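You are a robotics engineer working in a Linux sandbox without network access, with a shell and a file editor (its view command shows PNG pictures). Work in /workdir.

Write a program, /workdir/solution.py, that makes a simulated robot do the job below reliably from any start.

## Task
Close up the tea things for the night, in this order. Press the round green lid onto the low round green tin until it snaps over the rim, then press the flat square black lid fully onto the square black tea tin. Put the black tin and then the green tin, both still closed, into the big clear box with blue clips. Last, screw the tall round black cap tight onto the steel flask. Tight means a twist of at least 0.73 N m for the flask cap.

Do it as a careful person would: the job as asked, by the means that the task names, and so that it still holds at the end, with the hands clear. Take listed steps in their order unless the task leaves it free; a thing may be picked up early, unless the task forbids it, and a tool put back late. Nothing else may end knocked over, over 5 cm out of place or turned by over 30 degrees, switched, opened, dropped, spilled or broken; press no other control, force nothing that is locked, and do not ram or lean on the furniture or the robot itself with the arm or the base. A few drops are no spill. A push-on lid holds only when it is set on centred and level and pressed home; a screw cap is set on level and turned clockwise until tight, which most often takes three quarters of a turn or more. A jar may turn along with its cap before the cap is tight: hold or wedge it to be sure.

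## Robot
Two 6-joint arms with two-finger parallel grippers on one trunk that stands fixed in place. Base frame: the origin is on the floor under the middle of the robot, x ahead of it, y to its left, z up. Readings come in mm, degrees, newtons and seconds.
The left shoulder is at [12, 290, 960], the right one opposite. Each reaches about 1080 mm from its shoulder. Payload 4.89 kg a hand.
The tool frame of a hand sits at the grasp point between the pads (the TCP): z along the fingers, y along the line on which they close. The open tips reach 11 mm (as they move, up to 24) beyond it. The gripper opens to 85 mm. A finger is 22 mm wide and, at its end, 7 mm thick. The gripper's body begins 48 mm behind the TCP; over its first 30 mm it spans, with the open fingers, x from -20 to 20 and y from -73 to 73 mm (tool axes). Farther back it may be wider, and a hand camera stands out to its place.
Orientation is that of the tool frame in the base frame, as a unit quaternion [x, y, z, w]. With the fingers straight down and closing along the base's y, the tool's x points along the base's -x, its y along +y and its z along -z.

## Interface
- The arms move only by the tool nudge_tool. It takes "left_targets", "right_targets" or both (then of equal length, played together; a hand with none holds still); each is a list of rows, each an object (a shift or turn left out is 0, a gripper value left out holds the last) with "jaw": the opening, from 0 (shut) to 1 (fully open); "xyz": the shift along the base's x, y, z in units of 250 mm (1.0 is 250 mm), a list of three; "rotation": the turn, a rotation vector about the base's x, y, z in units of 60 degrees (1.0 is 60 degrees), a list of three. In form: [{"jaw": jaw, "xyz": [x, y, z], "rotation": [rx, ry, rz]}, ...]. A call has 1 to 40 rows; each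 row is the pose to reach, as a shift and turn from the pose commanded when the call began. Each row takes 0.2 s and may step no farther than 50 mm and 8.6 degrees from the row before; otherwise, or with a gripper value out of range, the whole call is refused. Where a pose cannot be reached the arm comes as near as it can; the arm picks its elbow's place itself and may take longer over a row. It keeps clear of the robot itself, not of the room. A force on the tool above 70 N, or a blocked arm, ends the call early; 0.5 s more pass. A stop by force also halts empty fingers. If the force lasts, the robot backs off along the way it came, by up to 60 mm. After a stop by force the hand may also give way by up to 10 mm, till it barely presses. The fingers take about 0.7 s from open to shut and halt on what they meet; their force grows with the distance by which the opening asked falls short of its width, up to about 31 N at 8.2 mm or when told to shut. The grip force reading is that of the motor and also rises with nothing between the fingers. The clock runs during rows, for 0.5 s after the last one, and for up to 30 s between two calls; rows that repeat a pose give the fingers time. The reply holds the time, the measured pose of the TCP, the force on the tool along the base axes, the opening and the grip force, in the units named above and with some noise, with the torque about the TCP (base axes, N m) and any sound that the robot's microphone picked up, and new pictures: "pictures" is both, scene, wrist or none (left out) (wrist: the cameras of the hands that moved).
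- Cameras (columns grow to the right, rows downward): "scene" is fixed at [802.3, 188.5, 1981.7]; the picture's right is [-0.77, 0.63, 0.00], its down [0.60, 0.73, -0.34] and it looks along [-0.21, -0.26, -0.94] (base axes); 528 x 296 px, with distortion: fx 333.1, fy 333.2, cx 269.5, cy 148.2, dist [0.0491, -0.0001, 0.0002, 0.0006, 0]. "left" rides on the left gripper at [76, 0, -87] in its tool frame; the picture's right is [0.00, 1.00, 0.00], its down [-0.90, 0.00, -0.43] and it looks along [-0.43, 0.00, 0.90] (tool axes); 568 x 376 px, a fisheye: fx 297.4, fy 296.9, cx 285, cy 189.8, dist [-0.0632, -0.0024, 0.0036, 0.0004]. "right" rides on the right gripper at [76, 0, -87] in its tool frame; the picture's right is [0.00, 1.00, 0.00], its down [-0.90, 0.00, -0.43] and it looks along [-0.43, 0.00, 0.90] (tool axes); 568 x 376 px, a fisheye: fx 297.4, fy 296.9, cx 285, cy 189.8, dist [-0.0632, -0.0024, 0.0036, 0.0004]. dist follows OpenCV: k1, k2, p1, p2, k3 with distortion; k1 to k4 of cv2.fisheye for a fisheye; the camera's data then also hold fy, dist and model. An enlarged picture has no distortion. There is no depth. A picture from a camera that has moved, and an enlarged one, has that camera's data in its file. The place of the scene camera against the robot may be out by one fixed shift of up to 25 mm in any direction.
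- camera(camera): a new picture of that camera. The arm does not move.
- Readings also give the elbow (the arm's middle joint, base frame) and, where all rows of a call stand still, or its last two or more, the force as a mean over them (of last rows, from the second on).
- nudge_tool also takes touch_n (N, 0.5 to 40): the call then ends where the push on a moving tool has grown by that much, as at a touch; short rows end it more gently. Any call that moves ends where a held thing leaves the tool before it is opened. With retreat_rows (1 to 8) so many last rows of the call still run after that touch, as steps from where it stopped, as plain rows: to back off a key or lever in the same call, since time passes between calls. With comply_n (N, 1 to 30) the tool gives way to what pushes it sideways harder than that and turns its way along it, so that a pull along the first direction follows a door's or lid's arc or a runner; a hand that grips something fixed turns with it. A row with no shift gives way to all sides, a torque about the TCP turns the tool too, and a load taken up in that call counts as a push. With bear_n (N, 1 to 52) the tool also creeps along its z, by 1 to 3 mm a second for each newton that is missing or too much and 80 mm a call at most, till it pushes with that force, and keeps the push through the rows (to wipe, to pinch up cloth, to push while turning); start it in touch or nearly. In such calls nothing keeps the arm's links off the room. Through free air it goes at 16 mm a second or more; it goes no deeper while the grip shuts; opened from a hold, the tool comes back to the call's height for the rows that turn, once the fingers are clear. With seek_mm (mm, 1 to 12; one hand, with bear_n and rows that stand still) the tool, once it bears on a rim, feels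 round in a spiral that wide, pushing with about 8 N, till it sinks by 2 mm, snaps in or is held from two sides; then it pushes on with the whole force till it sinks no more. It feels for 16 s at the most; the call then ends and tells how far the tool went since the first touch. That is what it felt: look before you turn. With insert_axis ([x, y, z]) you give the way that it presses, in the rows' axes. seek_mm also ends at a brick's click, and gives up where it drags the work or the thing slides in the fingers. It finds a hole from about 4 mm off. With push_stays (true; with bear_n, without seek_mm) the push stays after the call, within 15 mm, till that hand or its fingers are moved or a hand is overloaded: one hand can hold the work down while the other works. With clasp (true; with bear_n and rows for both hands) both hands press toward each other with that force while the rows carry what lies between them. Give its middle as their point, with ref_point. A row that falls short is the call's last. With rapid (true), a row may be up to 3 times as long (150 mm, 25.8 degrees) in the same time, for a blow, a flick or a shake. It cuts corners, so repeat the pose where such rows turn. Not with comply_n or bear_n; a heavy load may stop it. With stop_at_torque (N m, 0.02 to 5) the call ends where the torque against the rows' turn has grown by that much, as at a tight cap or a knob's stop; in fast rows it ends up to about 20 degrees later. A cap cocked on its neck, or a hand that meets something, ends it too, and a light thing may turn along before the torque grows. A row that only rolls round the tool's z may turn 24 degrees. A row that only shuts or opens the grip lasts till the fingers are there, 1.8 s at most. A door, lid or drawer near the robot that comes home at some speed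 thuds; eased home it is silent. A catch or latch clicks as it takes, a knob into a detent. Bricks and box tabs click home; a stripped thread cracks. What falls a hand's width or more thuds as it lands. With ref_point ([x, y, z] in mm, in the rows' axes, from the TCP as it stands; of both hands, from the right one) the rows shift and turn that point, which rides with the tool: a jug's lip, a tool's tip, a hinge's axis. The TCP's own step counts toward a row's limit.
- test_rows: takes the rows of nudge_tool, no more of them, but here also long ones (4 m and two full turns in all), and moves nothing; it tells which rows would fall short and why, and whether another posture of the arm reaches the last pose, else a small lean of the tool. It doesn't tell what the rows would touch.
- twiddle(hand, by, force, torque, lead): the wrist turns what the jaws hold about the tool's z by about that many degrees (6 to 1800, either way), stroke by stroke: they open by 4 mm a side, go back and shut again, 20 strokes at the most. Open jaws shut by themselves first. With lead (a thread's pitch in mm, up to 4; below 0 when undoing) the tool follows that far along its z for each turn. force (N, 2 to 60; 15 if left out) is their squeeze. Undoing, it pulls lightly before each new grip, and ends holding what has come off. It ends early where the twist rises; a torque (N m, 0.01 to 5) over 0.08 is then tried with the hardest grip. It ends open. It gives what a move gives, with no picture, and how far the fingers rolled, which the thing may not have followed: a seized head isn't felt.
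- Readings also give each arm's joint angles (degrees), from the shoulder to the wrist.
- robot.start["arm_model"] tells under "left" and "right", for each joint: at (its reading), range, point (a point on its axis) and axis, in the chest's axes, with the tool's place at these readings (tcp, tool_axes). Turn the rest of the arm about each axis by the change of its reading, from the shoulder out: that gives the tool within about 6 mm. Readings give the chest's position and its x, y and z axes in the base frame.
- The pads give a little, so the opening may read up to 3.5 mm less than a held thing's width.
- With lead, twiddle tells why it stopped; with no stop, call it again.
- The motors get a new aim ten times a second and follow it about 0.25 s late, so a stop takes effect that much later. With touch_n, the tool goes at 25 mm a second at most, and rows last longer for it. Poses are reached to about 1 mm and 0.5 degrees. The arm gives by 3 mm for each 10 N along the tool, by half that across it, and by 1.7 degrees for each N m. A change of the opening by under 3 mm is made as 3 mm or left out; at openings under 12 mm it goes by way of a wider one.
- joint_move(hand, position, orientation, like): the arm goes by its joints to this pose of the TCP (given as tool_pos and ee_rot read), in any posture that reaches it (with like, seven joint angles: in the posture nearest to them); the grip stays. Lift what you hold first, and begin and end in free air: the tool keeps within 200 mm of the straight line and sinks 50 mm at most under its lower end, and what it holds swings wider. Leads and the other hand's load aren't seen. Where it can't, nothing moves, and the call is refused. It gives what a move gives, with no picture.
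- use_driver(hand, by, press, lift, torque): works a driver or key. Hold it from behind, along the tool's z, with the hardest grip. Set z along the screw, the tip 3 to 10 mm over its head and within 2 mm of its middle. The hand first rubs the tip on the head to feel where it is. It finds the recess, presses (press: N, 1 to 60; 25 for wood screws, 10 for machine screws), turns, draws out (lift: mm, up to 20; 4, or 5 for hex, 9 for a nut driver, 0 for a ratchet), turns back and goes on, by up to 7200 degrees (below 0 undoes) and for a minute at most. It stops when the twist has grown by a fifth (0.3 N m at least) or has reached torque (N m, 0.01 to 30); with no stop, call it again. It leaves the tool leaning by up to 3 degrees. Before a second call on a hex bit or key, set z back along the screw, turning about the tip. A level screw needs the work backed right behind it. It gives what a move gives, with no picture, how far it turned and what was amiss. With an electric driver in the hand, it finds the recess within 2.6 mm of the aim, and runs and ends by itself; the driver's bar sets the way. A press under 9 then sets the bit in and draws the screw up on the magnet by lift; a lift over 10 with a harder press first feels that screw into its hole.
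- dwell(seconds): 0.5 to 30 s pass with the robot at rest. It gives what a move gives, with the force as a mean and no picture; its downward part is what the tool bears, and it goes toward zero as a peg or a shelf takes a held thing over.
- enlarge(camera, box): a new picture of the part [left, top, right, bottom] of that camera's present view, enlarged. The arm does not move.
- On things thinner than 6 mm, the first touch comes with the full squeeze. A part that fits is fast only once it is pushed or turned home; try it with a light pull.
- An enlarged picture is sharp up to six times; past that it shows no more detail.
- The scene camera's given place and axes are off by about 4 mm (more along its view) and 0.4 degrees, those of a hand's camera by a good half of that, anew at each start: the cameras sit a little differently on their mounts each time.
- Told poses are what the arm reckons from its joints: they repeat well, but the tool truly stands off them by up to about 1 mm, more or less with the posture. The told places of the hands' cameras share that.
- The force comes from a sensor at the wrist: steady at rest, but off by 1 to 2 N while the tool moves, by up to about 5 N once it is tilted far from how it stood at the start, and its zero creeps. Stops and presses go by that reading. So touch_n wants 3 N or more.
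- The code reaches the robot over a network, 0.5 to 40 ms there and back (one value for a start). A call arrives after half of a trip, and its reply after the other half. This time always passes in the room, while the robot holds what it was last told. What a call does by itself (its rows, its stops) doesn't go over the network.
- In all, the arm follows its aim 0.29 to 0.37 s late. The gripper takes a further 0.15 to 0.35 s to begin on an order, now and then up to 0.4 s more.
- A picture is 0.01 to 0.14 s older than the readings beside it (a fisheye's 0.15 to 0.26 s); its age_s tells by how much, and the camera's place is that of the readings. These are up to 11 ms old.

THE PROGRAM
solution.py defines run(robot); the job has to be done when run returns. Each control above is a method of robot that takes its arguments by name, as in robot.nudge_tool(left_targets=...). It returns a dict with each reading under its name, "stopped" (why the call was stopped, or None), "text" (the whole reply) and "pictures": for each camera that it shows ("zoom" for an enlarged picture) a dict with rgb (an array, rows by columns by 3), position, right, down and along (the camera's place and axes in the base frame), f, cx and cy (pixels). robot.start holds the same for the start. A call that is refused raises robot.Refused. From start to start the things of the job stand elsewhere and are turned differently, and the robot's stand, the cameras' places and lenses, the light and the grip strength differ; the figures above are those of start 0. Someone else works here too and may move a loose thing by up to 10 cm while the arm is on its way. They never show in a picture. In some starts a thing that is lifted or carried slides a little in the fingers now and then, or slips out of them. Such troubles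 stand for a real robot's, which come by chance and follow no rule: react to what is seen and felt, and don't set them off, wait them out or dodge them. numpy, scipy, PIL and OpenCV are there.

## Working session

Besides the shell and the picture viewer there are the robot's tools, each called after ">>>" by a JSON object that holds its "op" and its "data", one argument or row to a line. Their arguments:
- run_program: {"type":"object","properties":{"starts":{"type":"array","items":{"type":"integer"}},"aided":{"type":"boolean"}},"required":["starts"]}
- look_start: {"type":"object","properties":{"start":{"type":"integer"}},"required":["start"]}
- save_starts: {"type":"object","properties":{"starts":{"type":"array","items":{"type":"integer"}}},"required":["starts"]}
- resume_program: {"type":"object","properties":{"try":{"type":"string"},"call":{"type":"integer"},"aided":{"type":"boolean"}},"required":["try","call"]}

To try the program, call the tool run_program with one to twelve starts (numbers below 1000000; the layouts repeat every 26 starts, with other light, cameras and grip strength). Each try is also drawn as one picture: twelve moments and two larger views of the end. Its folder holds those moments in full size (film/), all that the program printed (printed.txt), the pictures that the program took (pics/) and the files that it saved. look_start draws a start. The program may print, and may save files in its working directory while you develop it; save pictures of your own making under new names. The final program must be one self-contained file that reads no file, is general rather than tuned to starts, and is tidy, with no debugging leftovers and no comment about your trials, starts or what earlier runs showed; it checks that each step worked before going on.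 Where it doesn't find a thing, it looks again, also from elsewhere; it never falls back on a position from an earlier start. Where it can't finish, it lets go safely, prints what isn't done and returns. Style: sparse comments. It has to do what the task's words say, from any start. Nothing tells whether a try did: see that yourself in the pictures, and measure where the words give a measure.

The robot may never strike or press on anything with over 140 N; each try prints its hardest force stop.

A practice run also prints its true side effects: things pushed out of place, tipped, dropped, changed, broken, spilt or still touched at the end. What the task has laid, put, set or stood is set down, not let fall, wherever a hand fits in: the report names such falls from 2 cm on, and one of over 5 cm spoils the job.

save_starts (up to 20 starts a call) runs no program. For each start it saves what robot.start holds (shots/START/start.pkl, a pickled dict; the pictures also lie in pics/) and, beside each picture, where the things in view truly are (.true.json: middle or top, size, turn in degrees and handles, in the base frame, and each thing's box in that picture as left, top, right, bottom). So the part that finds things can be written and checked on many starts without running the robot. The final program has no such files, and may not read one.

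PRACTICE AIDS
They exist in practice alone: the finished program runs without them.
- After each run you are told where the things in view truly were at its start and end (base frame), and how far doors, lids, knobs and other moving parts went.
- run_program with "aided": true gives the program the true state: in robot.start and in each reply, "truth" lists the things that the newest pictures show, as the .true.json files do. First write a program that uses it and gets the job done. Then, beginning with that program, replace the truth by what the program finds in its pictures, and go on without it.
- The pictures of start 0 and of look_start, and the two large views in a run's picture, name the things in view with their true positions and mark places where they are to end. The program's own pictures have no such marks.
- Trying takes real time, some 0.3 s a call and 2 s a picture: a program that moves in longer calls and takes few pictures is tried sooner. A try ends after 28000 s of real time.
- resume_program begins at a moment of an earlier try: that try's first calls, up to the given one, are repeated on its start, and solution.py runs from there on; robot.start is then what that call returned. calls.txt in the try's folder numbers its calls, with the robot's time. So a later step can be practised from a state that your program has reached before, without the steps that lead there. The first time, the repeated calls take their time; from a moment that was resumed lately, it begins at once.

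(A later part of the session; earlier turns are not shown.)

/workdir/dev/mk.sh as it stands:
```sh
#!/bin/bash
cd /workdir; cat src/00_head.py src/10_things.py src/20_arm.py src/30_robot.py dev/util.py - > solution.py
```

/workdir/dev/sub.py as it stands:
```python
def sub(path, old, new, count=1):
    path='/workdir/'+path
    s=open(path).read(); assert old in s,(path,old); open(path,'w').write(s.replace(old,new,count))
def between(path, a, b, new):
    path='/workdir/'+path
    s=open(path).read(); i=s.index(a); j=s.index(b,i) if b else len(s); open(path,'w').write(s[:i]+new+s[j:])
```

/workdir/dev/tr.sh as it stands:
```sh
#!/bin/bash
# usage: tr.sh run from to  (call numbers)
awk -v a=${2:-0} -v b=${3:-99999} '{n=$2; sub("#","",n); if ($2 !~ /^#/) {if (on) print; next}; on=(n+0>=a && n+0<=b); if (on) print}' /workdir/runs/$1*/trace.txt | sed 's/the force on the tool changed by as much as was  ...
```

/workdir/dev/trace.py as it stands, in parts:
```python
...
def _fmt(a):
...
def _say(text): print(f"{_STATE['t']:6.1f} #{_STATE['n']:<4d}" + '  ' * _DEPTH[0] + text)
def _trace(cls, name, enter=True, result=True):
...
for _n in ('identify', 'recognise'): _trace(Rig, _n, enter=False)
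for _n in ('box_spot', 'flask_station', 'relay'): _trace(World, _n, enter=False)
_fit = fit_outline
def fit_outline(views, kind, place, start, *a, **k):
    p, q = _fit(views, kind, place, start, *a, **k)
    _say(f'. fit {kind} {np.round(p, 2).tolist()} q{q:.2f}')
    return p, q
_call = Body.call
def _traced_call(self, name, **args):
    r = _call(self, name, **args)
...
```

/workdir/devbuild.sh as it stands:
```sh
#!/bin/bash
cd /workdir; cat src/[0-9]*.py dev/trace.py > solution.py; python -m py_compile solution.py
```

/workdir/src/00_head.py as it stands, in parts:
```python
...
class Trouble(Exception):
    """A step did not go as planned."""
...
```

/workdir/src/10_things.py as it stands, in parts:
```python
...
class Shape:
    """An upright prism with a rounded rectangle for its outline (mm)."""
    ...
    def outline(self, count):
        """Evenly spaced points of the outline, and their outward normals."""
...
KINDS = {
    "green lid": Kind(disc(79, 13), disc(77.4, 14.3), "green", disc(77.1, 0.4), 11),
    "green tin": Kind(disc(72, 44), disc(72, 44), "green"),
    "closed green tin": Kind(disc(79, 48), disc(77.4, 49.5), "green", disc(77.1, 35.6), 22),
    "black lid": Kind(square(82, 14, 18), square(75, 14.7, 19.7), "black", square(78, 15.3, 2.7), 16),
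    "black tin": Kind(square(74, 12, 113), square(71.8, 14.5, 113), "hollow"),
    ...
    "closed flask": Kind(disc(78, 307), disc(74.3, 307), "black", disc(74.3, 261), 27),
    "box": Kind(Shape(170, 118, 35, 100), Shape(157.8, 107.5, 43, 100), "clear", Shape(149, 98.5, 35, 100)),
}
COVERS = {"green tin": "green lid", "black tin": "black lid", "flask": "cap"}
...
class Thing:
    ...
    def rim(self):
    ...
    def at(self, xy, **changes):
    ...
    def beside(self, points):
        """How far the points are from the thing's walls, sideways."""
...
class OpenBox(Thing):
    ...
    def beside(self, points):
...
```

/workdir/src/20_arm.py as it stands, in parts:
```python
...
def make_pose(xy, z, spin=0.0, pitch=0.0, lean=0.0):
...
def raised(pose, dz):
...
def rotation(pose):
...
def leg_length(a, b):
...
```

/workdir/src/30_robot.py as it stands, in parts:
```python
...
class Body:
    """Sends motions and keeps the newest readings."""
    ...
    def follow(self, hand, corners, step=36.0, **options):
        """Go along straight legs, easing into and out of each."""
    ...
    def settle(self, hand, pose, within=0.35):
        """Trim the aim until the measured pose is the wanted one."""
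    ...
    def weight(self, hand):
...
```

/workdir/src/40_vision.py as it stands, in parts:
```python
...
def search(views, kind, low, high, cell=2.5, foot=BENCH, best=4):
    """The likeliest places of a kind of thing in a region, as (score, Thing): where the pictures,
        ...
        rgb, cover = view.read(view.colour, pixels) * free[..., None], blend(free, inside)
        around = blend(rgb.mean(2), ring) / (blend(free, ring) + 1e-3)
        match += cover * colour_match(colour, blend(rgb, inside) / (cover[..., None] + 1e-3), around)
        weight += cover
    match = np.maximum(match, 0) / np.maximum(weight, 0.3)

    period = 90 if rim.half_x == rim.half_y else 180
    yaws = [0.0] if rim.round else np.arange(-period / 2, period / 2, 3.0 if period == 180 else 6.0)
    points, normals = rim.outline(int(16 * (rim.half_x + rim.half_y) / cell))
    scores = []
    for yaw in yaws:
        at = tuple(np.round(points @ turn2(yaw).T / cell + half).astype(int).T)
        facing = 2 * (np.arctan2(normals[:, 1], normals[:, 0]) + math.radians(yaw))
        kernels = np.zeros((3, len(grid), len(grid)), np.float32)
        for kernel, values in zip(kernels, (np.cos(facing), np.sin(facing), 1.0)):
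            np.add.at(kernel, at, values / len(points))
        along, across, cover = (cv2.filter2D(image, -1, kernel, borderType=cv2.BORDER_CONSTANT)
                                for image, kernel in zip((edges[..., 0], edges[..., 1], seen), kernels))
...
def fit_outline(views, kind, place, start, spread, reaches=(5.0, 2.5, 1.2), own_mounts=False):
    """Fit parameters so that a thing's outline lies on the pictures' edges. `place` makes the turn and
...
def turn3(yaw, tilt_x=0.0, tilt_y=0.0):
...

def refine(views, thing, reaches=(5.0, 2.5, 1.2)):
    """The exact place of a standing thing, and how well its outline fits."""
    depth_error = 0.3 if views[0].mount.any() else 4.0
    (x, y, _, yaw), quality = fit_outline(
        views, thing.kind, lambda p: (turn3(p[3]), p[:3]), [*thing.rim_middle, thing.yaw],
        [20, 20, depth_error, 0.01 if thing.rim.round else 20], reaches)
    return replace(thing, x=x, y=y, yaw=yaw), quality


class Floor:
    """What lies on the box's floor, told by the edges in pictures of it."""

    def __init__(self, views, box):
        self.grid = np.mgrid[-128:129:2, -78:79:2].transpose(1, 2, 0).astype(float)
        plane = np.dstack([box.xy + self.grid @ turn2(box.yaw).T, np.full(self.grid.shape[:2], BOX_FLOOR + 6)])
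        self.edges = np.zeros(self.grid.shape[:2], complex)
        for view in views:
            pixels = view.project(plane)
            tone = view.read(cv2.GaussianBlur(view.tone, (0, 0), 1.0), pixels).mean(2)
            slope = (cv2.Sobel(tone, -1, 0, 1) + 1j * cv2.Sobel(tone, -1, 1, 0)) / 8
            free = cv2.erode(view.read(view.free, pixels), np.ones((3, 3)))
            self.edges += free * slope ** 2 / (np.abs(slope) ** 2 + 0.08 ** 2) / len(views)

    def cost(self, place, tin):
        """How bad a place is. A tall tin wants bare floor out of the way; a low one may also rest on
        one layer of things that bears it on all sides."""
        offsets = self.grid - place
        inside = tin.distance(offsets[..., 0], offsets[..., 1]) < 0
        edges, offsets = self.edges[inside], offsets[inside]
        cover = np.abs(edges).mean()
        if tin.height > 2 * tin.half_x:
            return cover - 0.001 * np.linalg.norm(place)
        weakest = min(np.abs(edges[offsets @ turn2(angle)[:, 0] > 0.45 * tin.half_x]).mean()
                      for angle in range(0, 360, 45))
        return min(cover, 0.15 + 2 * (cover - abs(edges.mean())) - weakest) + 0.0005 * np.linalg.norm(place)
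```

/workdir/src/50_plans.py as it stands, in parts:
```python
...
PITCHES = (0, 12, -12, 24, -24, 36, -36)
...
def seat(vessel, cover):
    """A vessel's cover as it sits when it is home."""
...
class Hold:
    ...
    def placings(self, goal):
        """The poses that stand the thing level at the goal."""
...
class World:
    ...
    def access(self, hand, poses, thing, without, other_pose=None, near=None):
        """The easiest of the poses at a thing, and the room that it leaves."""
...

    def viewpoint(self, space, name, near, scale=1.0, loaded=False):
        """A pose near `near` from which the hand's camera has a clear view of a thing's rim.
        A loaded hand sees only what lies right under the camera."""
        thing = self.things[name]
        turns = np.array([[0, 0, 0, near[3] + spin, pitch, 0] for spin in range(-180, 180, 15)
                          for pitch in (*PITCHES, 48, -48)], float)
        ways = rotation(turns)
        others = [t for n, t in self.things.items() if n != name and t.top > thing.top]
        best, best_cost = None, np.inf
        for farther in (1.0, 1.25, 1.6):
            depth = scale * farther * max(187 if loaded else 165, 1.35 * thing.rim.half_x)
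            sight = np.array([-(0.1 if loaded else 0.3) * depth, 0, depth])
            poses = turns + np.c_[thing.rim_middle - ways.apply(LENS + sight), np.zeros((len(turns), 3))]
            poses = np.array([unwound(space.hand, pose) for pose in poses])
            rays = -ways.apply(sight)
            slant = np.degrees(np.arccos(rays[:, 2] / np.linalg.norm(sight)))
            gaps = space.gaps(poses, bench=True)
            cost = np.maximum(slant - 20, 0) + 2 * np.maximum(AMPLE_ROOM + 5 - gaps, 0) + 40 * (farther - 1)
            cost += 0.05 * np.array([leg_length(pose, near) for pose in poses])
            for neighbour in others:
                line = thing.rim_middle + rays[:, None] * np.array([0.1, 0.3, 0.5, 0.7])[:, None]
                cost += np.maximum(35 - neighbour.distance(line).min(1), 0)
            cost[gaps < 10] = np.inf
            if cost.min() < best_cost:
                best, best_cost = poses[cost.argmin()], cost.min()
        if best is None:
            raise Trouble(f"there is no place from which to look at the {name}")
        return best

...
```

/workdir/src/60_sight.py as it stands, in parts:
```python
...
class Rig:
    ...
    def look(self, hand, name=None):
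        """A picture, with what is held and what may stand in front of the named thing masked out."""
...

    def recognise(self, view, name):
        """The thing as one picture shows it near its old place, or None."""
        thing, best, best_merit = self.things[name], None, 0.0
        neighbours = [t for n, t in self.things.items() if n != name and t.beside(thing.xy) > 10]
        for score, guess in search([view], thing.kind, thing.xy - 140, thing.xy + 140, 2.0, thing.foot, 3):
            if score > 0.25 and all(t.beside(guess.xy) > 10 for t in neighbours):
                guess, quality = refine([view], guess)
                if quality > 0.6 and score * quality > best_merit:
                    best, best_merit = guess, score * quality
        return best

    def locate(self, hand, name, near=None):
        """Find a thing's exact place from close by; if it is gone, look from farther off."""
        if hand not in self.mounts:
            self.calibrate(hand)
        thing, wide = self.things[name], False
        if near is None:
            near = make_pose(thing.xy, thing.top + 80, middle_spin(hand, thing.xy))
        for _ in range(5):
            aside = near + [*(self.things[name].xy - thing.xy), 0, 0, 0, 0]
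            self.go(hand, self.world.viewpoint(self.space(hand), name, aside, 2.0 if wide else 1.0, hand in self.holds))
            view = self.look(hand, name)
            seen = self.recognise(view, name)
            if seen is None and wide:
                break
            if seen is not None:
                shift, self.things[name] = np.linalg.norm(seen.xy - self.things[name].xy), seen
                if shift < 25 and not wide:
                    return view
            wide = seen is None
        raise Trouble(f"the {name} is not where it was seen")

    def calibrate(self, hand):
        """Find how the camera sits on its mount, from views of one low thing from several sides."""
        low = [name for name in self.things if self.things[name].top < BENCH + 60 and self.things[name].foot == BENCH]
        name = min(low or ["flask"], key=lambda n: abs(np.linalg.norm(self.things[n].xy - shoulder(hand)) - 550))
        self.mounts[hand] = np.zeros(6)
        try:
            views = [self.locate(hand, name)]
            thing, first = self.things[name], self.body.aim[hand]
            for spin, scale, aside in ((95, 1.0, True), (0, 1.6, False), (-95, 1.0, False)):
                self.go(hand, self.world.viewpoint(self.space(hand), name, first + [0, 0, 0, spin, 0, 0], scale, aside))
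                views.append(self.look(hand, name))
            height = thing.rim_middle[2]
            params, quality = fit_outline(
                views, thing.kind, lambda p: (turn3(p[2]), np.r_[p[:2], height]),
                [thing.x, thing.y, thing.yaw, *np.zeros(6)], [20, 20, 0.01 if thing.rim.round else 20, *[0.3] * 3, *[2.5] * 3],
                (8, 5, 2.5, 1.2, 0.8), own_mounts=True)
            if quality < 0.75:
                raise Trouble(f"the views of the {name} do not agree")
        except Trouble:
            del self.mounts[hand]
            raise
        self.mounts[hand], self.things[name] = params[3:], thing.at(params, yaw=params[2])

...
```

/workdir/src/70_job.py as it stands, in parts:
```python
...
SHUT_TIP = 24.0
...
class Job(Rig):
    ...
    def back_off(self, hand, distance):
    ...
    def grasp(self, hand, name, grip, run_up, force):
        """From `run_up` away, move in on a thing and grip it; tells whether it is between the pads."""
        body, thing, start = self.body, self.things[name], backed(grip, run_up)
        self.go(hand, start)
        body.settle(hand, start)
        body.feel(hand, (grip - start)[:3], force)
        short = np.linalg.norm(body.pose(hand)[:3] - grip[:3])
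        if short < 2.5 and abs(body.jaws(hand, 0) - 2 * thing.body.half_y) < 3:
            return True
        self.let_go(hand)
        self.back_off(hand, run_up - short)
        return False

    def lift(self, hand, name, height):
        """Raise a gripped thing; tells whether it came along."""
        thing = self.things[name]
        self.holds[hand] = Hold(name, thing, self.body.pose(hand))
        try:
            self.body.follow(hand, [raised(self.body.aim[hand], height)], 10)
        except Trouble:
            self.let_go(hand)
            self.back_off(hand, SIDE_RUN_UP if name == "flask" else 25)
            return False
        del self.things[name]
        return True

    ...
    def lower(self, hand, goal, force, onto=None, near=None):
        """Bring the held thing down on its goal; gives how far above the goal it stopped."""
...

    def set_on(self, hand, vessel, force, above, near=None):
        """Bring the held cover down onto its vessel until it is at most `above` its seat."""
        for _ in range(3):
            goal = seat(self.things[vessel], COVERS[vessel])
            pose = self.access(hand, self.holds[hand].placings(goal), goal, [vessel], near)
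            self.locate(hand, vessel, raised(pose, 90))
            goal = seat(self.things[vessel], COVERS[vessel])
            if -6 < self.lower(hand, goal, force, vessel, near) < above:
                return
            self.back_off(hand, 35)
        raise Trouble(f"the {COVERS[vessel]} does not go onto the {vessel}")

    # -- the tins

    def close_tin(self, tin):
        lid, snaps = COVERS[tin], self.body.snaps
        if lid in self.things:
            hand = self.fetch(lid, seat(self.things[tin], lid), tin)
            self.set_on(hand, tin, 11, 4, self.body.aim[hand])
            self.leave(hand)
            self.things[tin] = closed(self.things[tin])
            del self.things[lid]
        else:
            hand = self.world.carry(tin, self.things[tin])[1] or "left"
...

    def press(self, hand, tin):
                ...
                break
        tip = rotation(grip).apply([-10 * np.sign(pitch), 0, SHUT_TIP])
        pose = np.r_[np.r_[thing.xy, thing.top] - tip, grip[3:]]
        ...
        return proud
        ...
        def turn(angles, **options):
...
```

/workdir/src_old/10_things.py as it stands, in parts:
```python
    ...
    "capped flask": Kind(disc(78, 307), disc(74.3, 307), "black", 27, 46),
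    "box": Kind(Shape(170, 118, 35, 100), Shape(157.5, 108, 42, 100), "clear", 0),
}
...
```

```bash
cd /workdir/dev && python - <<'EOF'
from sub import *
sub('src/10_things.py','Shape(157.5, 108, 42, 100)' if False else 'Shape(157.8, 107.5, 43, 100), "clear", Shape(149, 98.5, 35, 100))','Shape(165, 112.8, 39, 91), "clear", Shape(157, 104.7, 34, 91))')
EOF
python t18.py 016_start0 016_start13; cat t4.py
```

```text
016_start0 22 False 211 [ 1.29 -7.49] -0.4 q0.64 | [1.35 0.44] q0.78 [  1.25 -11.23] q0.66 [0.85 1.51] q0.65 [ 1.22 -5.35] q0.55
016_start0 23 False 211 [ 0.39 -5.25] 0.1 q0.55 | [10.98 -5.27] q0.56 [ 0.13 -5.24] q0.55 [ 0.39 -5.24] q0.55 [0.34 2.1 ] q0.54
016_start0 25 True 184 [ 0.86 -1.31] -0.3 q0.78 | [ 0.85 -1.18] q0.79 [ 0.86 -1.33] q0.78 [ 0.84 -9.92] q0.63 [-0.88  1.64] q0.55
016_start0 26 True 424 [ 1.12 -0.61] 0.1 q0.74 | [ 1.08 -0.36] q0.82 [ 1.09 -0.37] q0.82 [ 1.05 -1.29] q0.71 [ 8.96 -0.56] q0.61
016_start0 27 True 203 [0.98 0.66] 0.1 q0.83 | [1.   0.98] q0.83 [0.63 0.62] q0.69 [ 0.94 -2.9 ] q0.66 [ 0.81 -8.46] q0.61
016_start0 28 True 424 [ 0.82 -0.3 ] 0.0 q0.72 | [ 0.79 -0.02] q0.81 [ 0.79 -0.03] q0.81 [ 0.8  -0.81] q0.68 [ 8.7  -0.23] q0.60
016_start0 29 True 202 [0.66 0.1 ] -0.0 q0.86 | [0.67 0.21] q0.88 [0.66 0.21] q0.86 [ 0.67 -0.22] q0.83 [ 0.54 -8.02] q0.63
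016_start0 38 True 184 [ 0.96 -0.59] -0.4 q0.78 | [ 0.94 -0.5 ] q0.78 [ 0.96 -0.55] q0.77 [ 0.89 -8.69] q0.66 [-0.47  2.23] q0.61
016_start0 39 True 423 [ 1.14 -0.35] -0.1 q0.76 | [ 1.14 -0.06] q0.75 [ 1.14 -0.05] q0.75 [ 1.15 -0.44] q0.73 [ 8.97 -0.51] q0.60
016_start0 40 True 203 [0.63 0.03] -0.1 q0.89 | [0.62 0.03] q0.89 [0.6  0.18] q0.86 [ 0.54 -0.3 ] q0.83 [ 0.49 -8.07] q0.65
016_start0 41 True 424 [ 0.78 -0.62] -0.3 q0.73 | [0.75 0.21] q0.82 [0.76 0.21] q0.82 [ 0.74 -1.41] q0.71 [ 0.75 -0.93] q0.70
016_start0 42 True 202 [0.61 0.16] 0.1 q0.88 | [0.6  0.34] q0.88 [0.61 0.21] q0.88 [ 0.54 -0.37] q0.80 [ 0.46 -8.06] q0.66
016_start13 22 False 210 [ 2.18 -7.43] 0.4 q0.49 | [-2.48  0.78] q0.72 [2.17 0.8 ] q0.66 [6.29 0.83] q0.56 [-2.3  -7.41] q0.56
016_start13 23 False 211 [ 0.18 -7.27] -0.1 q0.55 | [-2.    0.52] q0.83 [-2.06  0.5 ] q0.82 [8.33 0.53] q0.74 [-2.15 -7.25] q0.60
016_start13 25 True 251 [-2.61 -4.77] -0.3 q0.49 | [-2.97  0.1 ] q0.54 [ 3.03 -0.02] q0.53 [ 9.03 -0.18] q0.51 [-2.62 -4.8 ] q0.49
016_start13 32 False 412 [ 7.11 -3.4 ] -0.1 q0.47 | [-1.15  0.56] q0.96 [-1.14  0.55] q0.96 [7.37 0.6 ] q0.78 [-1.22 -3.3 ] q0.58
016_start13 38 True 253 [-8.48 -4.08] -0.6 q0.50 | [ 2.92 -0.04] q0.59 [-2.92  0.03] q0.57 [ 8.98 -0.22] q0.56 [-2.92 -4.46] q0.52
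from load import *
kinds=sys.argv[1].split(',') if len(sys.argv)>1 and sys.argv[1]!='all' else ['green lid','green tin','black lid','black tin','cap','flask','box']
rng_=eval(sys.argv[2]) if len(sys.argv)>2 else range(26,46)
for n in rng_:
    S=survey_data(n); L=layout(n)
    V=[mkview(s) for i,s in enumerate(S) if i!=2]
    out=[]
    for k in kinds:
        t0=time.time()
        f=search(V,k,(250,-480),(1100,620),cell=3.0 if k!='box' else 4.0)
        d=[np.linalg.norm(t.xy-L[k].xy) for _,t in f]
        right=[i for i,x in enumerate(d) if x<15]
        r=right[0] if right else None
        wrong=[(s,t) for (s,t),x in zip(f,d) if x>=15]
        who=lambda t:min(L,key=lambda q:np.linalg.norm(L[q].xy-t.xy)) if min(np.linalg.norm(L[q].xy-t.xy) for q in L)<60 else '-'
        out.append(f"{k}: "+(f"#{r} {f[r][0]:.2f} e{d[r]:.0f}" if r is not None else 'MISS')+(f" /{wrong[0][0]:.2f} {who(wrong[0][1])}" if wrong else '')+f" {time.time()-t0:.1f}s"*0)
    print(n,' | '.join(out),flush=True)
```

```bash
cd /workdir/dev && python - <<'EOF'
from sub import *
between('src/40_vision.py','def refine(','class Floor','''def refine(views, thing, reaches=(5.0, 2.5, 1.2)):
    """The exact place of a standing thing, and how well its outline fits."""
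    depth_error = 0.3 if views[0].mount.any() else 4.0
    spread = [20, 20, depth_error, 0.01 if thing.rim.round else 20]
    shifts = [(0, 0)]
    if thing.kind == "box":  # its rim's two edges are easily taken for each other
        shifts, reaches = np.mgrid[-7:8:7, -7:8:7].reshape(2, -1).T, (3.5, 2.0, 1.2)
    fits = [fit_outline(views, thing.kind, lambda p: (turn3(p[3]), p[:3]),
                        [*(thing.rim_middle + [dx, dy, 0]), thing.yaw], spread, reaches) for dx, dy in shifts]
    params, quality = max(fits, key=lambda fit: fit[1])
    return thing.at(params, yaw=params[3]), quality


''')
sub('src/40_vision.py','''    points, normals = rim.outline(int(16 * (rim.half_x + rim.half_y) / cell))
''','''    lines = [rim, KINDS[kind].hem] if colour == "clear" else [rim]
    points, normals = np.concatenate([line.outline(int(16 * (rim.half_x + rim.half_y) / cell)) for line in lines], 1)
''')
between('src/60_sight.py','    def recognise','    def locate','''    def recognise(self, view, name):
        """The thing as one picture shows it near its old place, or None."""
        thing, best, best_merit = self.things[name], None, 0.0
        neighbours = [t for n, t in self.things.items() if n != name and t.beside(thing.xy) > 10]
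        for score, guess in search([view], thing.kind, thing.xy - 140, thing.xy + 140, 2.0, thing.foot, 3):
            if score > max(0.25, best_merit) and all(t.beside(guess.xy) > 10 for t in neighbours):
                guess, quality = refine([view], guess)
                if quality > (0.55 if name == "box" else 0.7) and score * quality > best_merit:
                    best, best_merit = guess, score * quality
        return best

''')
sub('src/60_sight.py','aside, 2.0 if wide else 1.0, hand in self.holds))','aside, 2.0 if wide else 1.0, hold=self.holds.get(hand)))')
sub('src/60_sight.py','for spin, scale, aside in','for spin, scale, high in')
sub('src/60_sight.py','first + [0, 0, 0, spin, 0, 0], scale, aside))','first + [0, 0, 0, spin, 0, 0], scale, high))')
between('src/50_plans.py','    def viewpoint','            poses = turns +','''    def viewpoint(self, space, name, near, scale=1.0, high=False, hold=None):
        """A pose near `near` from which the hand's camera has a clear view of a thing's rim. The thing
        shows `high` in the picture if that is asked for, or if what the hand holds fills the rest."""
        thing, high = self.things[name], high or hold is not None
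        turns = np.array([[0, 0, 0, near[3] + spin, pitch, 0] for spin in range(-180, 180, 15)
                          for pitch in (*PITCHES, 48, -48)], float)
        ways = rotation(turns)
        tipped = 0 if hold is None else np.degrees(np.arccos(np.minimum(ways.apply(hold.turn[:, 2])[:, 2], 1)))
        others = [t for n, t in self.things.items() if n != name and t.top > thing.top]
        best, best_cost = None, np.inf
        for farther in (1.0, 1.25, 1.6):
            if name == "box":
                depth, aside = math.sqrt(scale) * farther * (360 if high else 290), 0.2 if high else 0.33
            else:
                depth, aside = scale * farther * (187 if high else 165), 0.1 if high else 0.3
            sight = np.array([-aside * depth, 0, depth])
''')
sub('src/50_plans.py','''            cost += 0.05 * np.array([leg_length(pose, near) for pose in poses])
''','''            cost += 0.05 * np.array([leg_length(pose, near) for pose in poses]) + np.maximum(tipped - 13, 0)
''')
sub('src/70_job.py','[-10 * np.sign(pitch), 0, SHUT_TIP]','[11 * np.sign(pitch), 0, SHUT_TIP]')
between('src/70_job.py','    def set_on','    # -- the tins','''    def set_on(self, hand, vessel, force, above, near=None):
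        """Bring the held cover down onto its vessel until it snaps or is at most `above` its seat."""
        body, hold, snaps = self.body, self.holds[hand], self.body.snaps
        for _ in range(2):
            goal = seat(self.things[vessel], COVERS[vessel])
            pose = self.access(hand, hold.placings(goal), goal, [vessel], near)
            self.locate(hand, vessel, raised(pose, 90))
            goal = seat(self.things[vessel], COVERS[vessel])
            proud = self.lower(hand, goal, force, vessel, near)
            if proud > above:
                self.look(hand)
                proud = hold.thing(body.pose(hand)).foot - goal.foot
            if body.snaps > snaps or -6 < proud <= above:
                return
            self.back_off(hand, 35)
        raise Trouble(f"the {COVERS[vessel]} does not go onto the {vessel}")

''')
sub('src/70_job.py','self.set_on(hand, tin, 11, 4,','self.set_on(hand, tin, 11, 5,')
sub('src/70_job.py','''            self.body.follow(hand, [raised(self.body.aim[hand], height)], 10)
''','''            self.body.follow(hand, [raised(self.body.aim[hand], height)], 10)
            self.body.weight(hand)
''')
sub('src/70_job.py','''        body.settle(hand, start)
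        body.feel''','''        body.settle(hand, start)
        body.weight(hand)
        body.feel''')
sub('dev/trace.py',"for _n in ('box_spot',","_trace(Body, 'weight', enter=False)\nfor _n in ('box_spot',")
sub('dev/trace.py',"    _say(f'. fit {kind}","    if kind != 'box': _say(f'. fit {kind}")
sub('dev/trace.py',"_call = Body.call\n","""_refine = refine
def refine(views, thing, *a):
    t, q = _refine(views, thing, *a)
    if t.kind == 'box': _say(f'. fit {_fmt(t)} q{q:.2f}')
    return t, q
_call = Body.call
""")
EOF
sed -i 's/if i!=2\]/if i not in (2,6)]/' t4.py; python - <<'EOF'
from load import *
print(rotation(make_pose((0,0),0,0,24)).apply([11,0,24]), rotation(make_pose((0,0),0,0,24)).apply([-11,0,24]))
print(rotation(make_pose((0,0),0,0,-24)).apply([-11,0,24]))
EOF
python t4.py all 'range(26,36)'; grep -n "mean force" ../runs/*/calls.txt | head -2; grep -rn "mean force" ../src_old ../dev/*.py | head -3
```

```text
[ -0.29   0.   -26.4 ] [ 19.81   0.   -17.45]
[  0.29   0.   -26.4 ]
26 green lid: #0 0.76 e6 /0.43 green tin | green tin: #0 0.69 e4 /0.31 green lid | black lid: #0 0.67 e4 /0.38 cap | black tin: #0 0.47 e2 /0.21 - | cap: #0 0.70 e2 /0.42 black lid | flask: #0 0.50 e2 /0.21 - | box: #0 0.61 e3 /0.38 box
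27 green lid: #0 0.75 e1 /0.51 green tin | green tin: #0 0.67 e4 /0.39 green lid | black lid: #0 0.67 e6 /0.39 cap | black tin: #0 0.67 e4 /0.25 black tin | cap: #0 0.72 e3 /0.43 black lid | flask: #0 0.56 e3 /0.15 - | box: #0 0.67 e2 /0.38 box
28 green lid: #0 0.73 e6 /0.39 green tin | green tin: #0 0.70 e6 /0.38 green lid | black lid: #0 0.65 e4 /0.36 cap | black tin: #0 0.48 e4 /0.18 - | cap: #0 0.71 e5 /0.35 black lid | flask: #0 0.38 e5 /0.18 - | box: #0 0.66 e9 /0.39 box
29 green lid: #0 0.73 e6 /0.50 green tin | green tin: #0 0.67 e6 /0.36 green lid | black lid: #0 0.69 e5 /0.36 cap | black tin: #0 0.69 e5 /0.23 black lid | cap: #0 0.72 e4 /0.37 black lid | flask: #0 0.24 e6 /0.21 - | box: #0 0.67 e4 /0.39 box
30 green lid: #0 0.68 e1 /0.42 green tin | green tin: #0 0.67 e3 /0.26 green lid | black lid: #0 0.64 e5 /0.42 cap | black tin: #0 0.48 e2 /0.30 - | cap: #0 0.62 e2 /0.39 black lid | flask: #0 0.43 e1 /0.24 - | box: #0 0.62 e4 /0.32 box
31 green lid: #0 0.74 e2 /0.42 green tin | green tin: #0 0.70 e2 /0.36 green lid | black lid: #0 0.70 e3 /0.35 cap | black tin: #0 0.59 e1 /0.26 - | cap: #0 0.66 e2 /0.39 black lid | flask: #0 0.28 e4 /0.22 - | box: #0 0.62 e2 /0.33 box
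32 green lid: #0 0.77 e5 /0.54 green tin | green tin: #0 0.70 e3 /0.33 green lid | black lid: #0 0.73 e2 /0.37 cap | black tin: #0 0.49 e3 /0.21 - | cap: #0 0.69 e5 /0.42 black lid | flask: #0 0.68 e5 /0.20 - | box: #0 0.67 e2 /0.40 box
33 green lid: #0 0.74 e5 /0.44 green tin | green tin: #0 0.68 e4 /0.23 green lid | black lid: #0 0.69 e5 /0.38 cap | black tin: #0 0.56 e4 /0.20 - | cap: #0 0.59 e2 /0.39 black lid | flask: #0 0.47 e7 /0.27 - | box: #0 0.65 e4 /0.37 box
34 green lid: #0 0.76 e4 /0.46 green tin | green tin: #0 0.71 e2 /0.32 green lid | black lid: #0 0.71 e2 /0.35 cap | black tin: #0 0.65 e5 /0.19 - | cap: #0 0.72 e1 /0.37 black lid | flask: #0 0.56 e4 /0.19 - | box: #0 0.62 e6 /0.37 box
35 green lid: #0 0.75 e2 /0.40 green tin | green tin: #0 0.70 e2 /0.38 green lid | black lid: #0 0.70 e3 /0.39 cap | black tin: #0 0.50 e4 /0.24 - | cap: #0 0.67 e3 /0.43 black lid | flask: #0 0.49 e2 /0.24 - | box: #0 0.60 e2 /0.31 box
```

```bash
cd /workdir; grep -rhi "mean" runs/00*/printed.txt | head -5 | cut -c1-300; grep -rn "mean" runs/00*/solution.py | grep -i force | head -3 | cut -c1-200; ./devbuild.sh
```

```text
t: 109.5 | left_tool_pos: [599.3, -39.8, 866.4] | left_ee_rot: [0.0, 1.0, -0.004, 0.003] | left_ft_force: [-0.5, 0.2, -1.1] | left_mean force: [-0.58, 0.1, -0.85] | left_moment: [-0.05, -0.07, -0.02] | left_grip_width: 85.2 | left_finger_force: 0.0
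t: 111.6 | left_tool_pos: [599.3, -39.8, 866.5] | left_ee_rot: [0.0, 1.0, 0.002, -0.003] | left_ft_force: [-1.1, -0.1, -1.0] | left_mean force: [-0.91, 0.07, -0.44] | left_moment: [0.01, -0.17, -0.01] | left_grip_width: 79.2 | left_finger_force: 30.6
t: 113.1 | left_tool_pos: [599.3, -39.9, 939.8] | left_ee_rot: [0.0, 1.0, -0.002, 0.001] | left_ft_force: [-0.9, 0.1, -0.9] | left_mean force: [-1.19, 0.17, -0.07] | left_moment: [-0.02, -0.13, -0.02] | left_grip_width: 79.2 | left_finger_force: 30.5
t: 115.0 | left_tool_pos: [503.2, 86.0, 939.3] | left_ee_rot: [0.0, 1.0, 0.001, -0.002] | left_ft_force: [0.0, -0.4, -0.2] | left_mean force: [-1.02, 0.32, -0.53] | left_moment: [0.04, 0.0, -0.01] | left_grip_width: 79.2 | left_finger_force: 30.7
t: 116.5 | left_tool_pos: [563.7, 86.0, 925.3] | left_ee_rot: [0.0, 1.0, 0.0, 0.003] | left_ft_force: [-1.0, 0.0, -0.8] | left_mean force: [-0.17, -0.12, -0.61] | left_moment: [-0.02, -0.13, -0.02] | left_grip_width: 79.2 | left_finger_force: 30.0
runs/007_start13/solution.py:437:        print(i, round(b.pose(h)[3], 1), r['right_moment'], r['right_mean force'], r['right_grip_width'], 'L', r['left_moment'], r.get('heard'), r['stopped'])
runs/008_start13/solution.py:440:        print(i, round(b.pose(h)[3], 1), r['right_moment'], r.get('right_mean force'), r['right_grip_width'], 'L', r['left_moment'], r.get('heard'), r['stopped'])
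runs/009_start13/solution.py:437:        print(i, r['left_tool_pos'], r['left_moment'], r.get('left_mean force'), r['left_grip_width'], r['stopped'])
```

>>> {"op": "run_program", "data": {
  "starts": [0,3,8,13],
  "aided": true
}}

```text
start 0: the program ran to its end; ended at 370 s after 171 calls; force stops 0; side effects: none; picture: runs/017_start0/film.png
truly, at the start (base frame, mm): matcha tin middle [563.0, 86.0, 872.0], turned -176.0 degrees; tea tin middle [753.0, 196.0, 906.0], turned 65.0 degrees; clip box middle [796.0, -350.0, 900.0], turned -90.0 degrees; steel flask middle [939.0, -90.0, 990.0], turned 61.0 degrees
truly, at the end (base frame, mm): matcha tin middle [564.0, 86.0, 872.0], turned -176.0 degrees; tea tin middle [750.0, 198.0, 906.0], turned 66.0 degrees; clip box middle [796.0, -350.0, 900.0], turned -90.0 degrees; steel flask middle [939.0, -90.0, 990.0], turned 61.0 degrees
truly, parts that move: left box clip turns from 0 (shut) to 198 (open) degrees: 196.7 at the start, 196.7 to 196.7 on the way, 196.7 at the end; middle bench drawer slides from 0 (shut) to 340 (open) mm: 0 at the start, 0 to 0 on the way, 0 at the end; right box clip turns from 0 (shut) to 198 (open) degrees: 196.7 at the start, 196.7 to 196.7 on the way, 196.7 at the end
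[232s #112] Trouble: the box is not where it was seen.
[343s #159] Trouble: the box is not where it was seen.
[370s #171] Not done: putting the black tin into the box, putting the green tin into the box, screwing the cap onto the flask.
[370s #171] cpu 22s pictures 38

start 3: the program ran to its end; ended at 339 s after 164 calls; force stops 0; side effects: none; picture: runs/017_start3/film.png
truly, at the start (base frame, mm): matcha tin middle [497.0, 200.0, 872.0], turned -100.0 degrees; tea tin middle [731.0, 336.0, 906.0], turned -26.0 degrees; clip box middle [746.0, -300.0, 900.0], turned -90.0 degrees; steel flask middle [994.0, 52.0, 990.0], turned -5.0 degrees
truly, at the end (base frame, mm): matcha tin middle [498.0, 201.0, 872.0], turned -100.0 degrees; tea tin middle [733.0, 337.0, 906.0], turned -25.0 degrees; clip box middle [746.0, -300.0, 900.0], turned -90.0 degrees; steel flask middle [994.0, 52.0, 990.0], turned -5.0 degrees
truly, parts that move: left box clip turns from 0 (shut) to 198 (open) degrees: 196.7 at the start, 196.7 to 196.7 on the way, 196.7 at the end; right box clip turns from 0 (shut) to 198 (open) degrees: 196.7 at the start, 196.7 to 196.7 on the way, 196.7 at the end; middle bench drawer slides from 0 (shut) to 340 (open) mm: 0 at the start, 0 to 0 on the way, 0 at the end; left bench drawer slides from 0 (shut) to 340 (open) mm: 0 at the start, 0 to 0 on the way, 0 at the end
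[227s #113] Trouble: the box is not where it was seen.
[317s #154] Trouble: the box is not where it was seen.
[339s #164] Not done: putting the black tin into the box, putting the green tin into the box, screwing the cap onto the flask.
[339s #164] cpu 23s pictures 39

start 8: the program ran to its end; ended at 290 s after 147 calls; force stops 0; side effects: none; picture: runs/017_start8/film.png
truly, at the start (base frame, mm): matcha tin middle [837.0, 194.0, 872.0], turned 107.0 degrees; tea tin middle [944.0, 92.0, 906.0], turned -71.0 degrees; clip box middle [796.0, -350.0, 900.0], turned -90.0 degrees; steel flask middle [928.0, -121.0, 990.0], turned -121.0 degrees; lid middle [650.0, 270.0, 859.0], turned -90.0 degrees
truly, at the end (base frame, mm): matcha tin middle [838.0, 195.0, 872.0], turned 107.0 degrees; tea tin middle [944.0, 92.0, 906.0], turned -71.0 degrees; clip box middle [796.0, -350.0, 900.0], turned -90.0 degrees; steel flask middle [928.0, -121.0, 990.0], turned -121.0 degrees
truly, parts that move: left box clip turns from 0 (shut) to 198 (open) degrees: 196.7 at the start, 196.7 to 196.7 on the way, 196.7 at the end; middle bench drawer slides from 0 (shut) to 340 (open) mm: 0 at the start, 0 to 0 on the way, 0 at the end
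[159s #89] Trouble: the black lid does not go onto the black tin.
[281s #144] Trouble: the left arm fell short.
[290s #147] Not done: closing the black tin, putting the black tin into the box, putting the green tin into the box, screwing the cap onto the flask.
[290s #147] cpu 15s pictures 32

start 13: the program ran to its end; ended at 344 s after 163 calls; force stops 0; side effects: none; picture: runs/017_start13/film.png
truly, at the start (base frame, mm): matcha tin middle [494.0, 424.0, 872.0], turned -113.0 degrees; tea tin middle [811.0, 297.0, 906.0], turned -73.0 degrees; clip box middle [746.0, -250.0, 900.0], turned -90.0 degrees; steel flask middle [743.0, 185.0, 990.0], turned 64.0 degrees; matcha tin lid middle [550.0, 60.0, 856.0], turned -90.0 degrees
truly, at the end (base frame, mm): matcha tin middle [495.0, 424.0, 872.0], turned -113.0 degrees; tea tin middle [660.0, -205.0, 910.0], turned -90.0 degrees; clip box middle [746.0, -250.0, 900.0], turned -90.0 degrees; steel flask middle [743.0, 185.0, 990.0], turned 64.0 degrees; matcha tin lid middle [495.0, 424.0, 891.0], turned -85.0 degrees
truly, parts that move: left box clip turns from 0 (shut) to 198 (open) degrees: 196.7 at the start, 196.7 to 196.7 on the way, 196.7 at the end; right box clip turns from 0 (shut) to 198 (open) degrees: 196.7 at the start, 196.7 to 196.7 on the way, 196.7 at the end; middle bench drawer slides from 0 (shut) to 340 (open) mm: 0 at the start, 0 to 0 on the way, 0 at the end; left bench drawer slides from 0 (shut) to 340 (open) mm: 0 at the start, 0 to 0 on the way, 0 at the end
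[271s #133] Trouble: the green tin is not where it was seen.
[338s #162] Trouble: the green tin is not where it was seen.
[344s #163] Not done: putting the green tin into the box, screwing the cap onto the flask.
[344s #163] cpu 19s pictures 43
```

```bash
cd /workdir; W=170 dev/tr.sh 017_start0 86 112 | grep -v "fit closed black tin \[[-0-9. ]*,[-0-9. ]*,[-0-9. ]*,[-0-9. ]*\] q0.[0-5]"; echo; W=170 dev/tr.sh 017_start8 58 90
```

```text
 163.7 #86 . left [751.5, 197.1, 1009.6, -25.4, 0.2, 0.1] w85.2 g0.1 F[-1.1, 0.3, -0.9] Mz-0.01 
 163.7 #86 press -> 0.60
 163.7 #86 stow_tin black tin
 168.1 #87 study_box right
 168.1 #87 calibrate right
 173.2 #89 . pic18 right at [584.7, 102.3, 976.5, 34.3, -0.3, -0.2] green tin[564.0, 86.0, 872.0]y-176.0t0 green lid[564.0, 86.0, 891.0]y-84.0t0
 173.2 #89 . fit closed green tin [565.3, 86.07, 892.93, -0.0] q0.96
 173.2 #89 recognise View green tin -> closed green tin(565.3,86.1,y-0.0,f850.0)
 177.4 #91 . pic19 right at [542.7, 113.5, 1009.5, 129.5, 11.9, 0.1] green tin[564.0, 86.0, 872.0]y-176.0t0 green lid[564.0, 86.0, 891.0]y-84.0t0
 182.0 #93 . pic20 right at [593.0, 105.1, 1072.9, 34.5, -11.8, 0.2] green tin[564.0, 86.0, 872.0]y-176.0t0 green lid[564.0, 86.0, 891.0]y-84.0t0
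 186.2 #95 . pic21 right at [578.1, 63.5, 977.2, -60.7, 0.1, 0.1] green tin[564.0, 86.0, 872.0]y-176.0t0 green lid[564.0, 86.0, 891.0]y-84.0t0
 186.2 #95 . fit closed green tin [563.74, 86.69, 0.0, -0.04, -0.0, 0.03, -1.39, -2.24, 6.31] q0.92
 191.6 #97 . pic22 right at [801.7, -370.2, 1143.7, 90.1, 0.0, 0.2] box[796.0, -350.0, 900.0]y-90.0t0
 191.6 #97 . fit box(800.9,-348.7,y-0.0,f850.0) q0.79
 191.6 #97 recognise View box -> box(800.9,-348.7,y-0.0,f850.0)
 196.8 #99 . pic23 right at [781.1, -348.2, 1143.3, 0.1, -0.0, 0.0] box[796.0, -350.0, 900.0]y-90.0t0
 196.8 #99 . fit box(800.6,-348.7,y0.1,f850.0) q0.74
 196.8 #99 recognise View box -> box(800.6,-348.7,y0.1,f850.0)
 196.8 #99 . fit box(800.8,-348.7,y0.0,f850.0) q0.77
 196.8 #99 box_spot black tin Floor -> [-88.0, 45.0]
 196.8 #99 fetch black tin closed black tin(712.7,-303.8,y0.0,f853.7)
 196.8 #99 take right black tin 24
 196.8 #99 grip_from_above right black tin 24 None
 205.8 #102 . pic24 right at [690.9, 225.5, 1016.0, 154.6, -35.9, 0.0] black tin[753.0, 196.0, 906.0]y65.0t0 black lid[753.0, 196.0, 957.0]y-115.0t0
 205.8 #102 . fit closed black tin [750.16, 197.87, 968.15, -24.51] q0.96
 205.8 #102 recognise View black tin -> closed black tin(750.2,197.9,y-24.5,f850.0)
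 205.8 #102 grasp right black tin [750.6, 198.9, 954.5, 65.5, 24.0, 0.0] 38 4
 213.9 #104 weight right -> -0.50
 216.6 #105 . right [750.2, 199.1, 953.9, 65.7, 23.9, 0.2] w85.2 g0.0 F[0.5, 0.8, 0.2] Mz0.02 
 218.2 #106 . right [750.4, 198.9, 954.8, 65.7, 23.9, 0.1] w81.6 g30.4 F[0.1, 1.0, 0.1] Mz-0.01 
 218.2 #106 grasp -> True
 218.2 #106 lift right black tin 30
 221.3 #108 weight right -> 2.65
 221.3 #108 lift -> True
 221.3 #108 fetch -> right
 227.7 #110 . pic25 right at [787.0, -399.4, 1208.8, 75.4, 12.1, 0.2] black tin[784.0, -410.0, 1162.0]y75.0t12 black lid[787.0, -400.0, 1211.0]y-104.0t12 box[796.0, -350.
 227.7 #110 . fit closed black tin [0.46, -0.0, 0.0, 0.07] q0.72
 227.7 #110 . fit box(688.9,-350.3,y-0.2,f850.0) q0.42
 227.7 #110 recognise View box -> None
 231.9 #112 . pic26 right at [720.7, -428.9, 1348.2, 45.4, 11.9, 0.1] black tin[713.0, -437.0, 1301.0]y45.0t12 black lid[720.0, -430.0, 1351.0]y-134.0t12 box[796.0, -350.
 231.9 #112 . fit closed black tin [0.35, 0.0, -0.0, 0.06] q0.71
 231.9 #112 recognise View box -> None
Trouble: the box is not where it was seen.
 231.9 #112 make_safe 
 231.9 #112 set_down right closed black tin(750.2,197.9,y-24.5,f850.0)
 231.9 #112 lower right closed black tin(750.2,197.9,y-24.5,f850.0) 4

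 119.0 #59 . pic14 left at [676.3, 270.5, 946.8, 0.2, -0.3, -0.1] black lid[650.0, 270.0, 859.0]y-90.0t0
 119.0 #59 . fit black lid [650.58, 270.66, 869.68, 0.12] q0.93
 119.0 #59 recognise View black lid -> black lid(650.6,270.7,y0.1,f850.0)
 119.0 #59 grasp left black lid [647.7, 270.7, 866.5, 0.1, 24.0, 0.0] 28 4
 125.5 #64 weight left -> -0.41
 127.6 #65 . left [648.2, 270.8, 866.5, -0.1, 23.5, 0.2] w85.2 g0.0 F[1.7, -0.7, 0.8] Mz0.06 
 129.4 #66 . left [648.2, 270.9, 866.5, 0.1, 23.5, -0.0] w81.6 g35.5 F[1.4, -0.9, 3.3] Mz0.08 
 129.4 #66 grasp -> True
 129.4 #66 lift left black lid 30
 132.6 #68 weight left -> 0.12
 132.6 #68 lift -> True
 132.6 #68 fetch -> left
 132.6 #68 set_on left black tin 11 5 [648.3, 270.8, 897.3, 0.1, 24.2, 0.2]
 136.9 #70 . pic15 left at [934.3, 91.2, 1076.6, 20.8, 35.7, -0.2] black tin[944.0, 92.0, 906.0]y-71.0t0 black lid[938.0, 93.0, 1070.0]y-69.0t12
 136.9 #70 . fit black lid [0.1, -0.0, 0.0, 0.25] q0.74
 136.9 #70 . fit black lid [5.24, -0.0, -0.0, -0.11] q0.22
 136.9 #70 . fit black lid [14.1, 0.0, 0.0, 0.04] q0.21
 136.9 #70 . fit black tin [944.9, 92.46, 962.97, 18.54] q1.00
 136.9 #70 recognise View black tin -> black tin(944.9,92.5,y18.5,f850.0)
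 136.9 #70 lower left black lid(944.9,92.5,y18.5,f948.0) 11 black tin [648.3, 270.8, 897.3, 0.1, 24.2, 0.2]
 139.2 #72 . pic16 left at [942.1, 91.5, 993.3, 18.4, 23.3, 0.1] black tin[944.0, 92.0, 906.0]y-71.0t0 black lid[944.0, 92.0, 986.0]y-72.0t0
 139.2 #72 . fit black lid [0.64, -0.0, 0.0, 0.15] q0.93
 139.2 #72 . fit black lid [10.91, 0.0, -0.0, 0.04] q0.36
 139.2 #72 . fit black lid [10.95, 0.0, 0.0, 0.04] q0.37
 143.2 #75 . left [942.5, 91.9, 979.2, 18.5, 23.3, 0.1] w81.6 g35.7 F[0.5, -0.7, 0.6] Mz0.07 row 4: TOUCH
 143.2 #75 lower -> 14.70
 143.2 #76 . pic17 left at [942.5, 91.9, 979.2, 18.5, 23.3, 0.1] black tin[944.0, 92.0, 906.0]y-71.0t0 black lid[945.0, 92.0, 972.0]y-72.0t0
 143.2 #76 . fit black lid [0.36, -0.0, 0.0, 0.19] q0.95
 143.2 #76 . fit black lid [6.2, -0.0, 0.0, 0.13] q0.24
 143.2 #76 . fit black lid [16.02, 0.0, -0.0, -0.02] q0.37
 147.2 #79 . pic18 left at [933.3, 88.8, 1077.8, 18.7, 36.1, -0.4] black tin[944.0, 92.0, 906.0]y-71.0t0 black lid[937.0, 90.0, 1071.0]y-72.0t12
 147.2 #79 . fit black lid [0.48, -0.0, 0.0, 0.3] q0.88
 147.2 #79 . fit black lid [5.36, -0.0, -0.0, -0.02] q0.25
 147.2 #79 . fit black lid [16.2, 0.0, 0.0, 0.05] q0.23
 147.2 #79 . fit black tin [944.46, 92.24, 962.98, 18.67] q0.98
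 147.2 #79 recognise View black tin -> black tin(944.5,92.2,y18.7,f850.0)
 147.2 #79 lower left black lid(944.5,92.2,y18.7,f948.0) 11 black tin [648.3, 270.8, 897.3, 0.1, 24.2, 0.2]
 149.5 #81 . pic19 left at [941.8, 91.4, 994.8, 18.6, 23.5, -0.1] black tin[944.0, 92.0, 906.0]y-71.0t0 black lid[944.0, 92.0, 987.0]y-72.0t0
 149.5 #81 . fit black lid [0.62, -0.0, 0.0, 0.23] q0.82
 149.5 #81 . fit black lid [6.31, -0.0, -0.0, 0.12] q0.32
 149.5 #81 . fit black lid [11.92, 0.0, -0.0, 0.04] q0.39
 156.7 #87 . left [942.6, 92.1, 979.4, 18.6, 23.5, -0.1] w81.6 g35.5 F[1.8, -0.4, 1.8] Mz0.07 row 4: TOUCH
 156.7 #87 lower -> 14.90
 156.7 #88 . pic20 left at [942.6, 92.1, 979.4, 18.6, 23.5, -0.1] black tin[944.0, 92.0, 906.0]y-71.0t0 black lid[945.0, 93.0, 972.0]y-71.0t0
 156.7 #88 . fit black lid [0.21, -0.0, 0.0, 0.27] q0.89
 156.7 #88 . fit black lid [3.69, -0.0, 0.0, 0.0] q0.15
 156.7 #88 . fit black lid [16.27, 0.0, -0.0, -0.03] q0.39
Trouble: the black lid does not go onto the black tin.
 158.7 #89 make_safe 
 158.7 #89 set_down left black lid(650.6,270.7,y0.1,f850.0)
 158.7 #89 lower left black lid(650.6,270.7,y0.1,f850.0) 4
```

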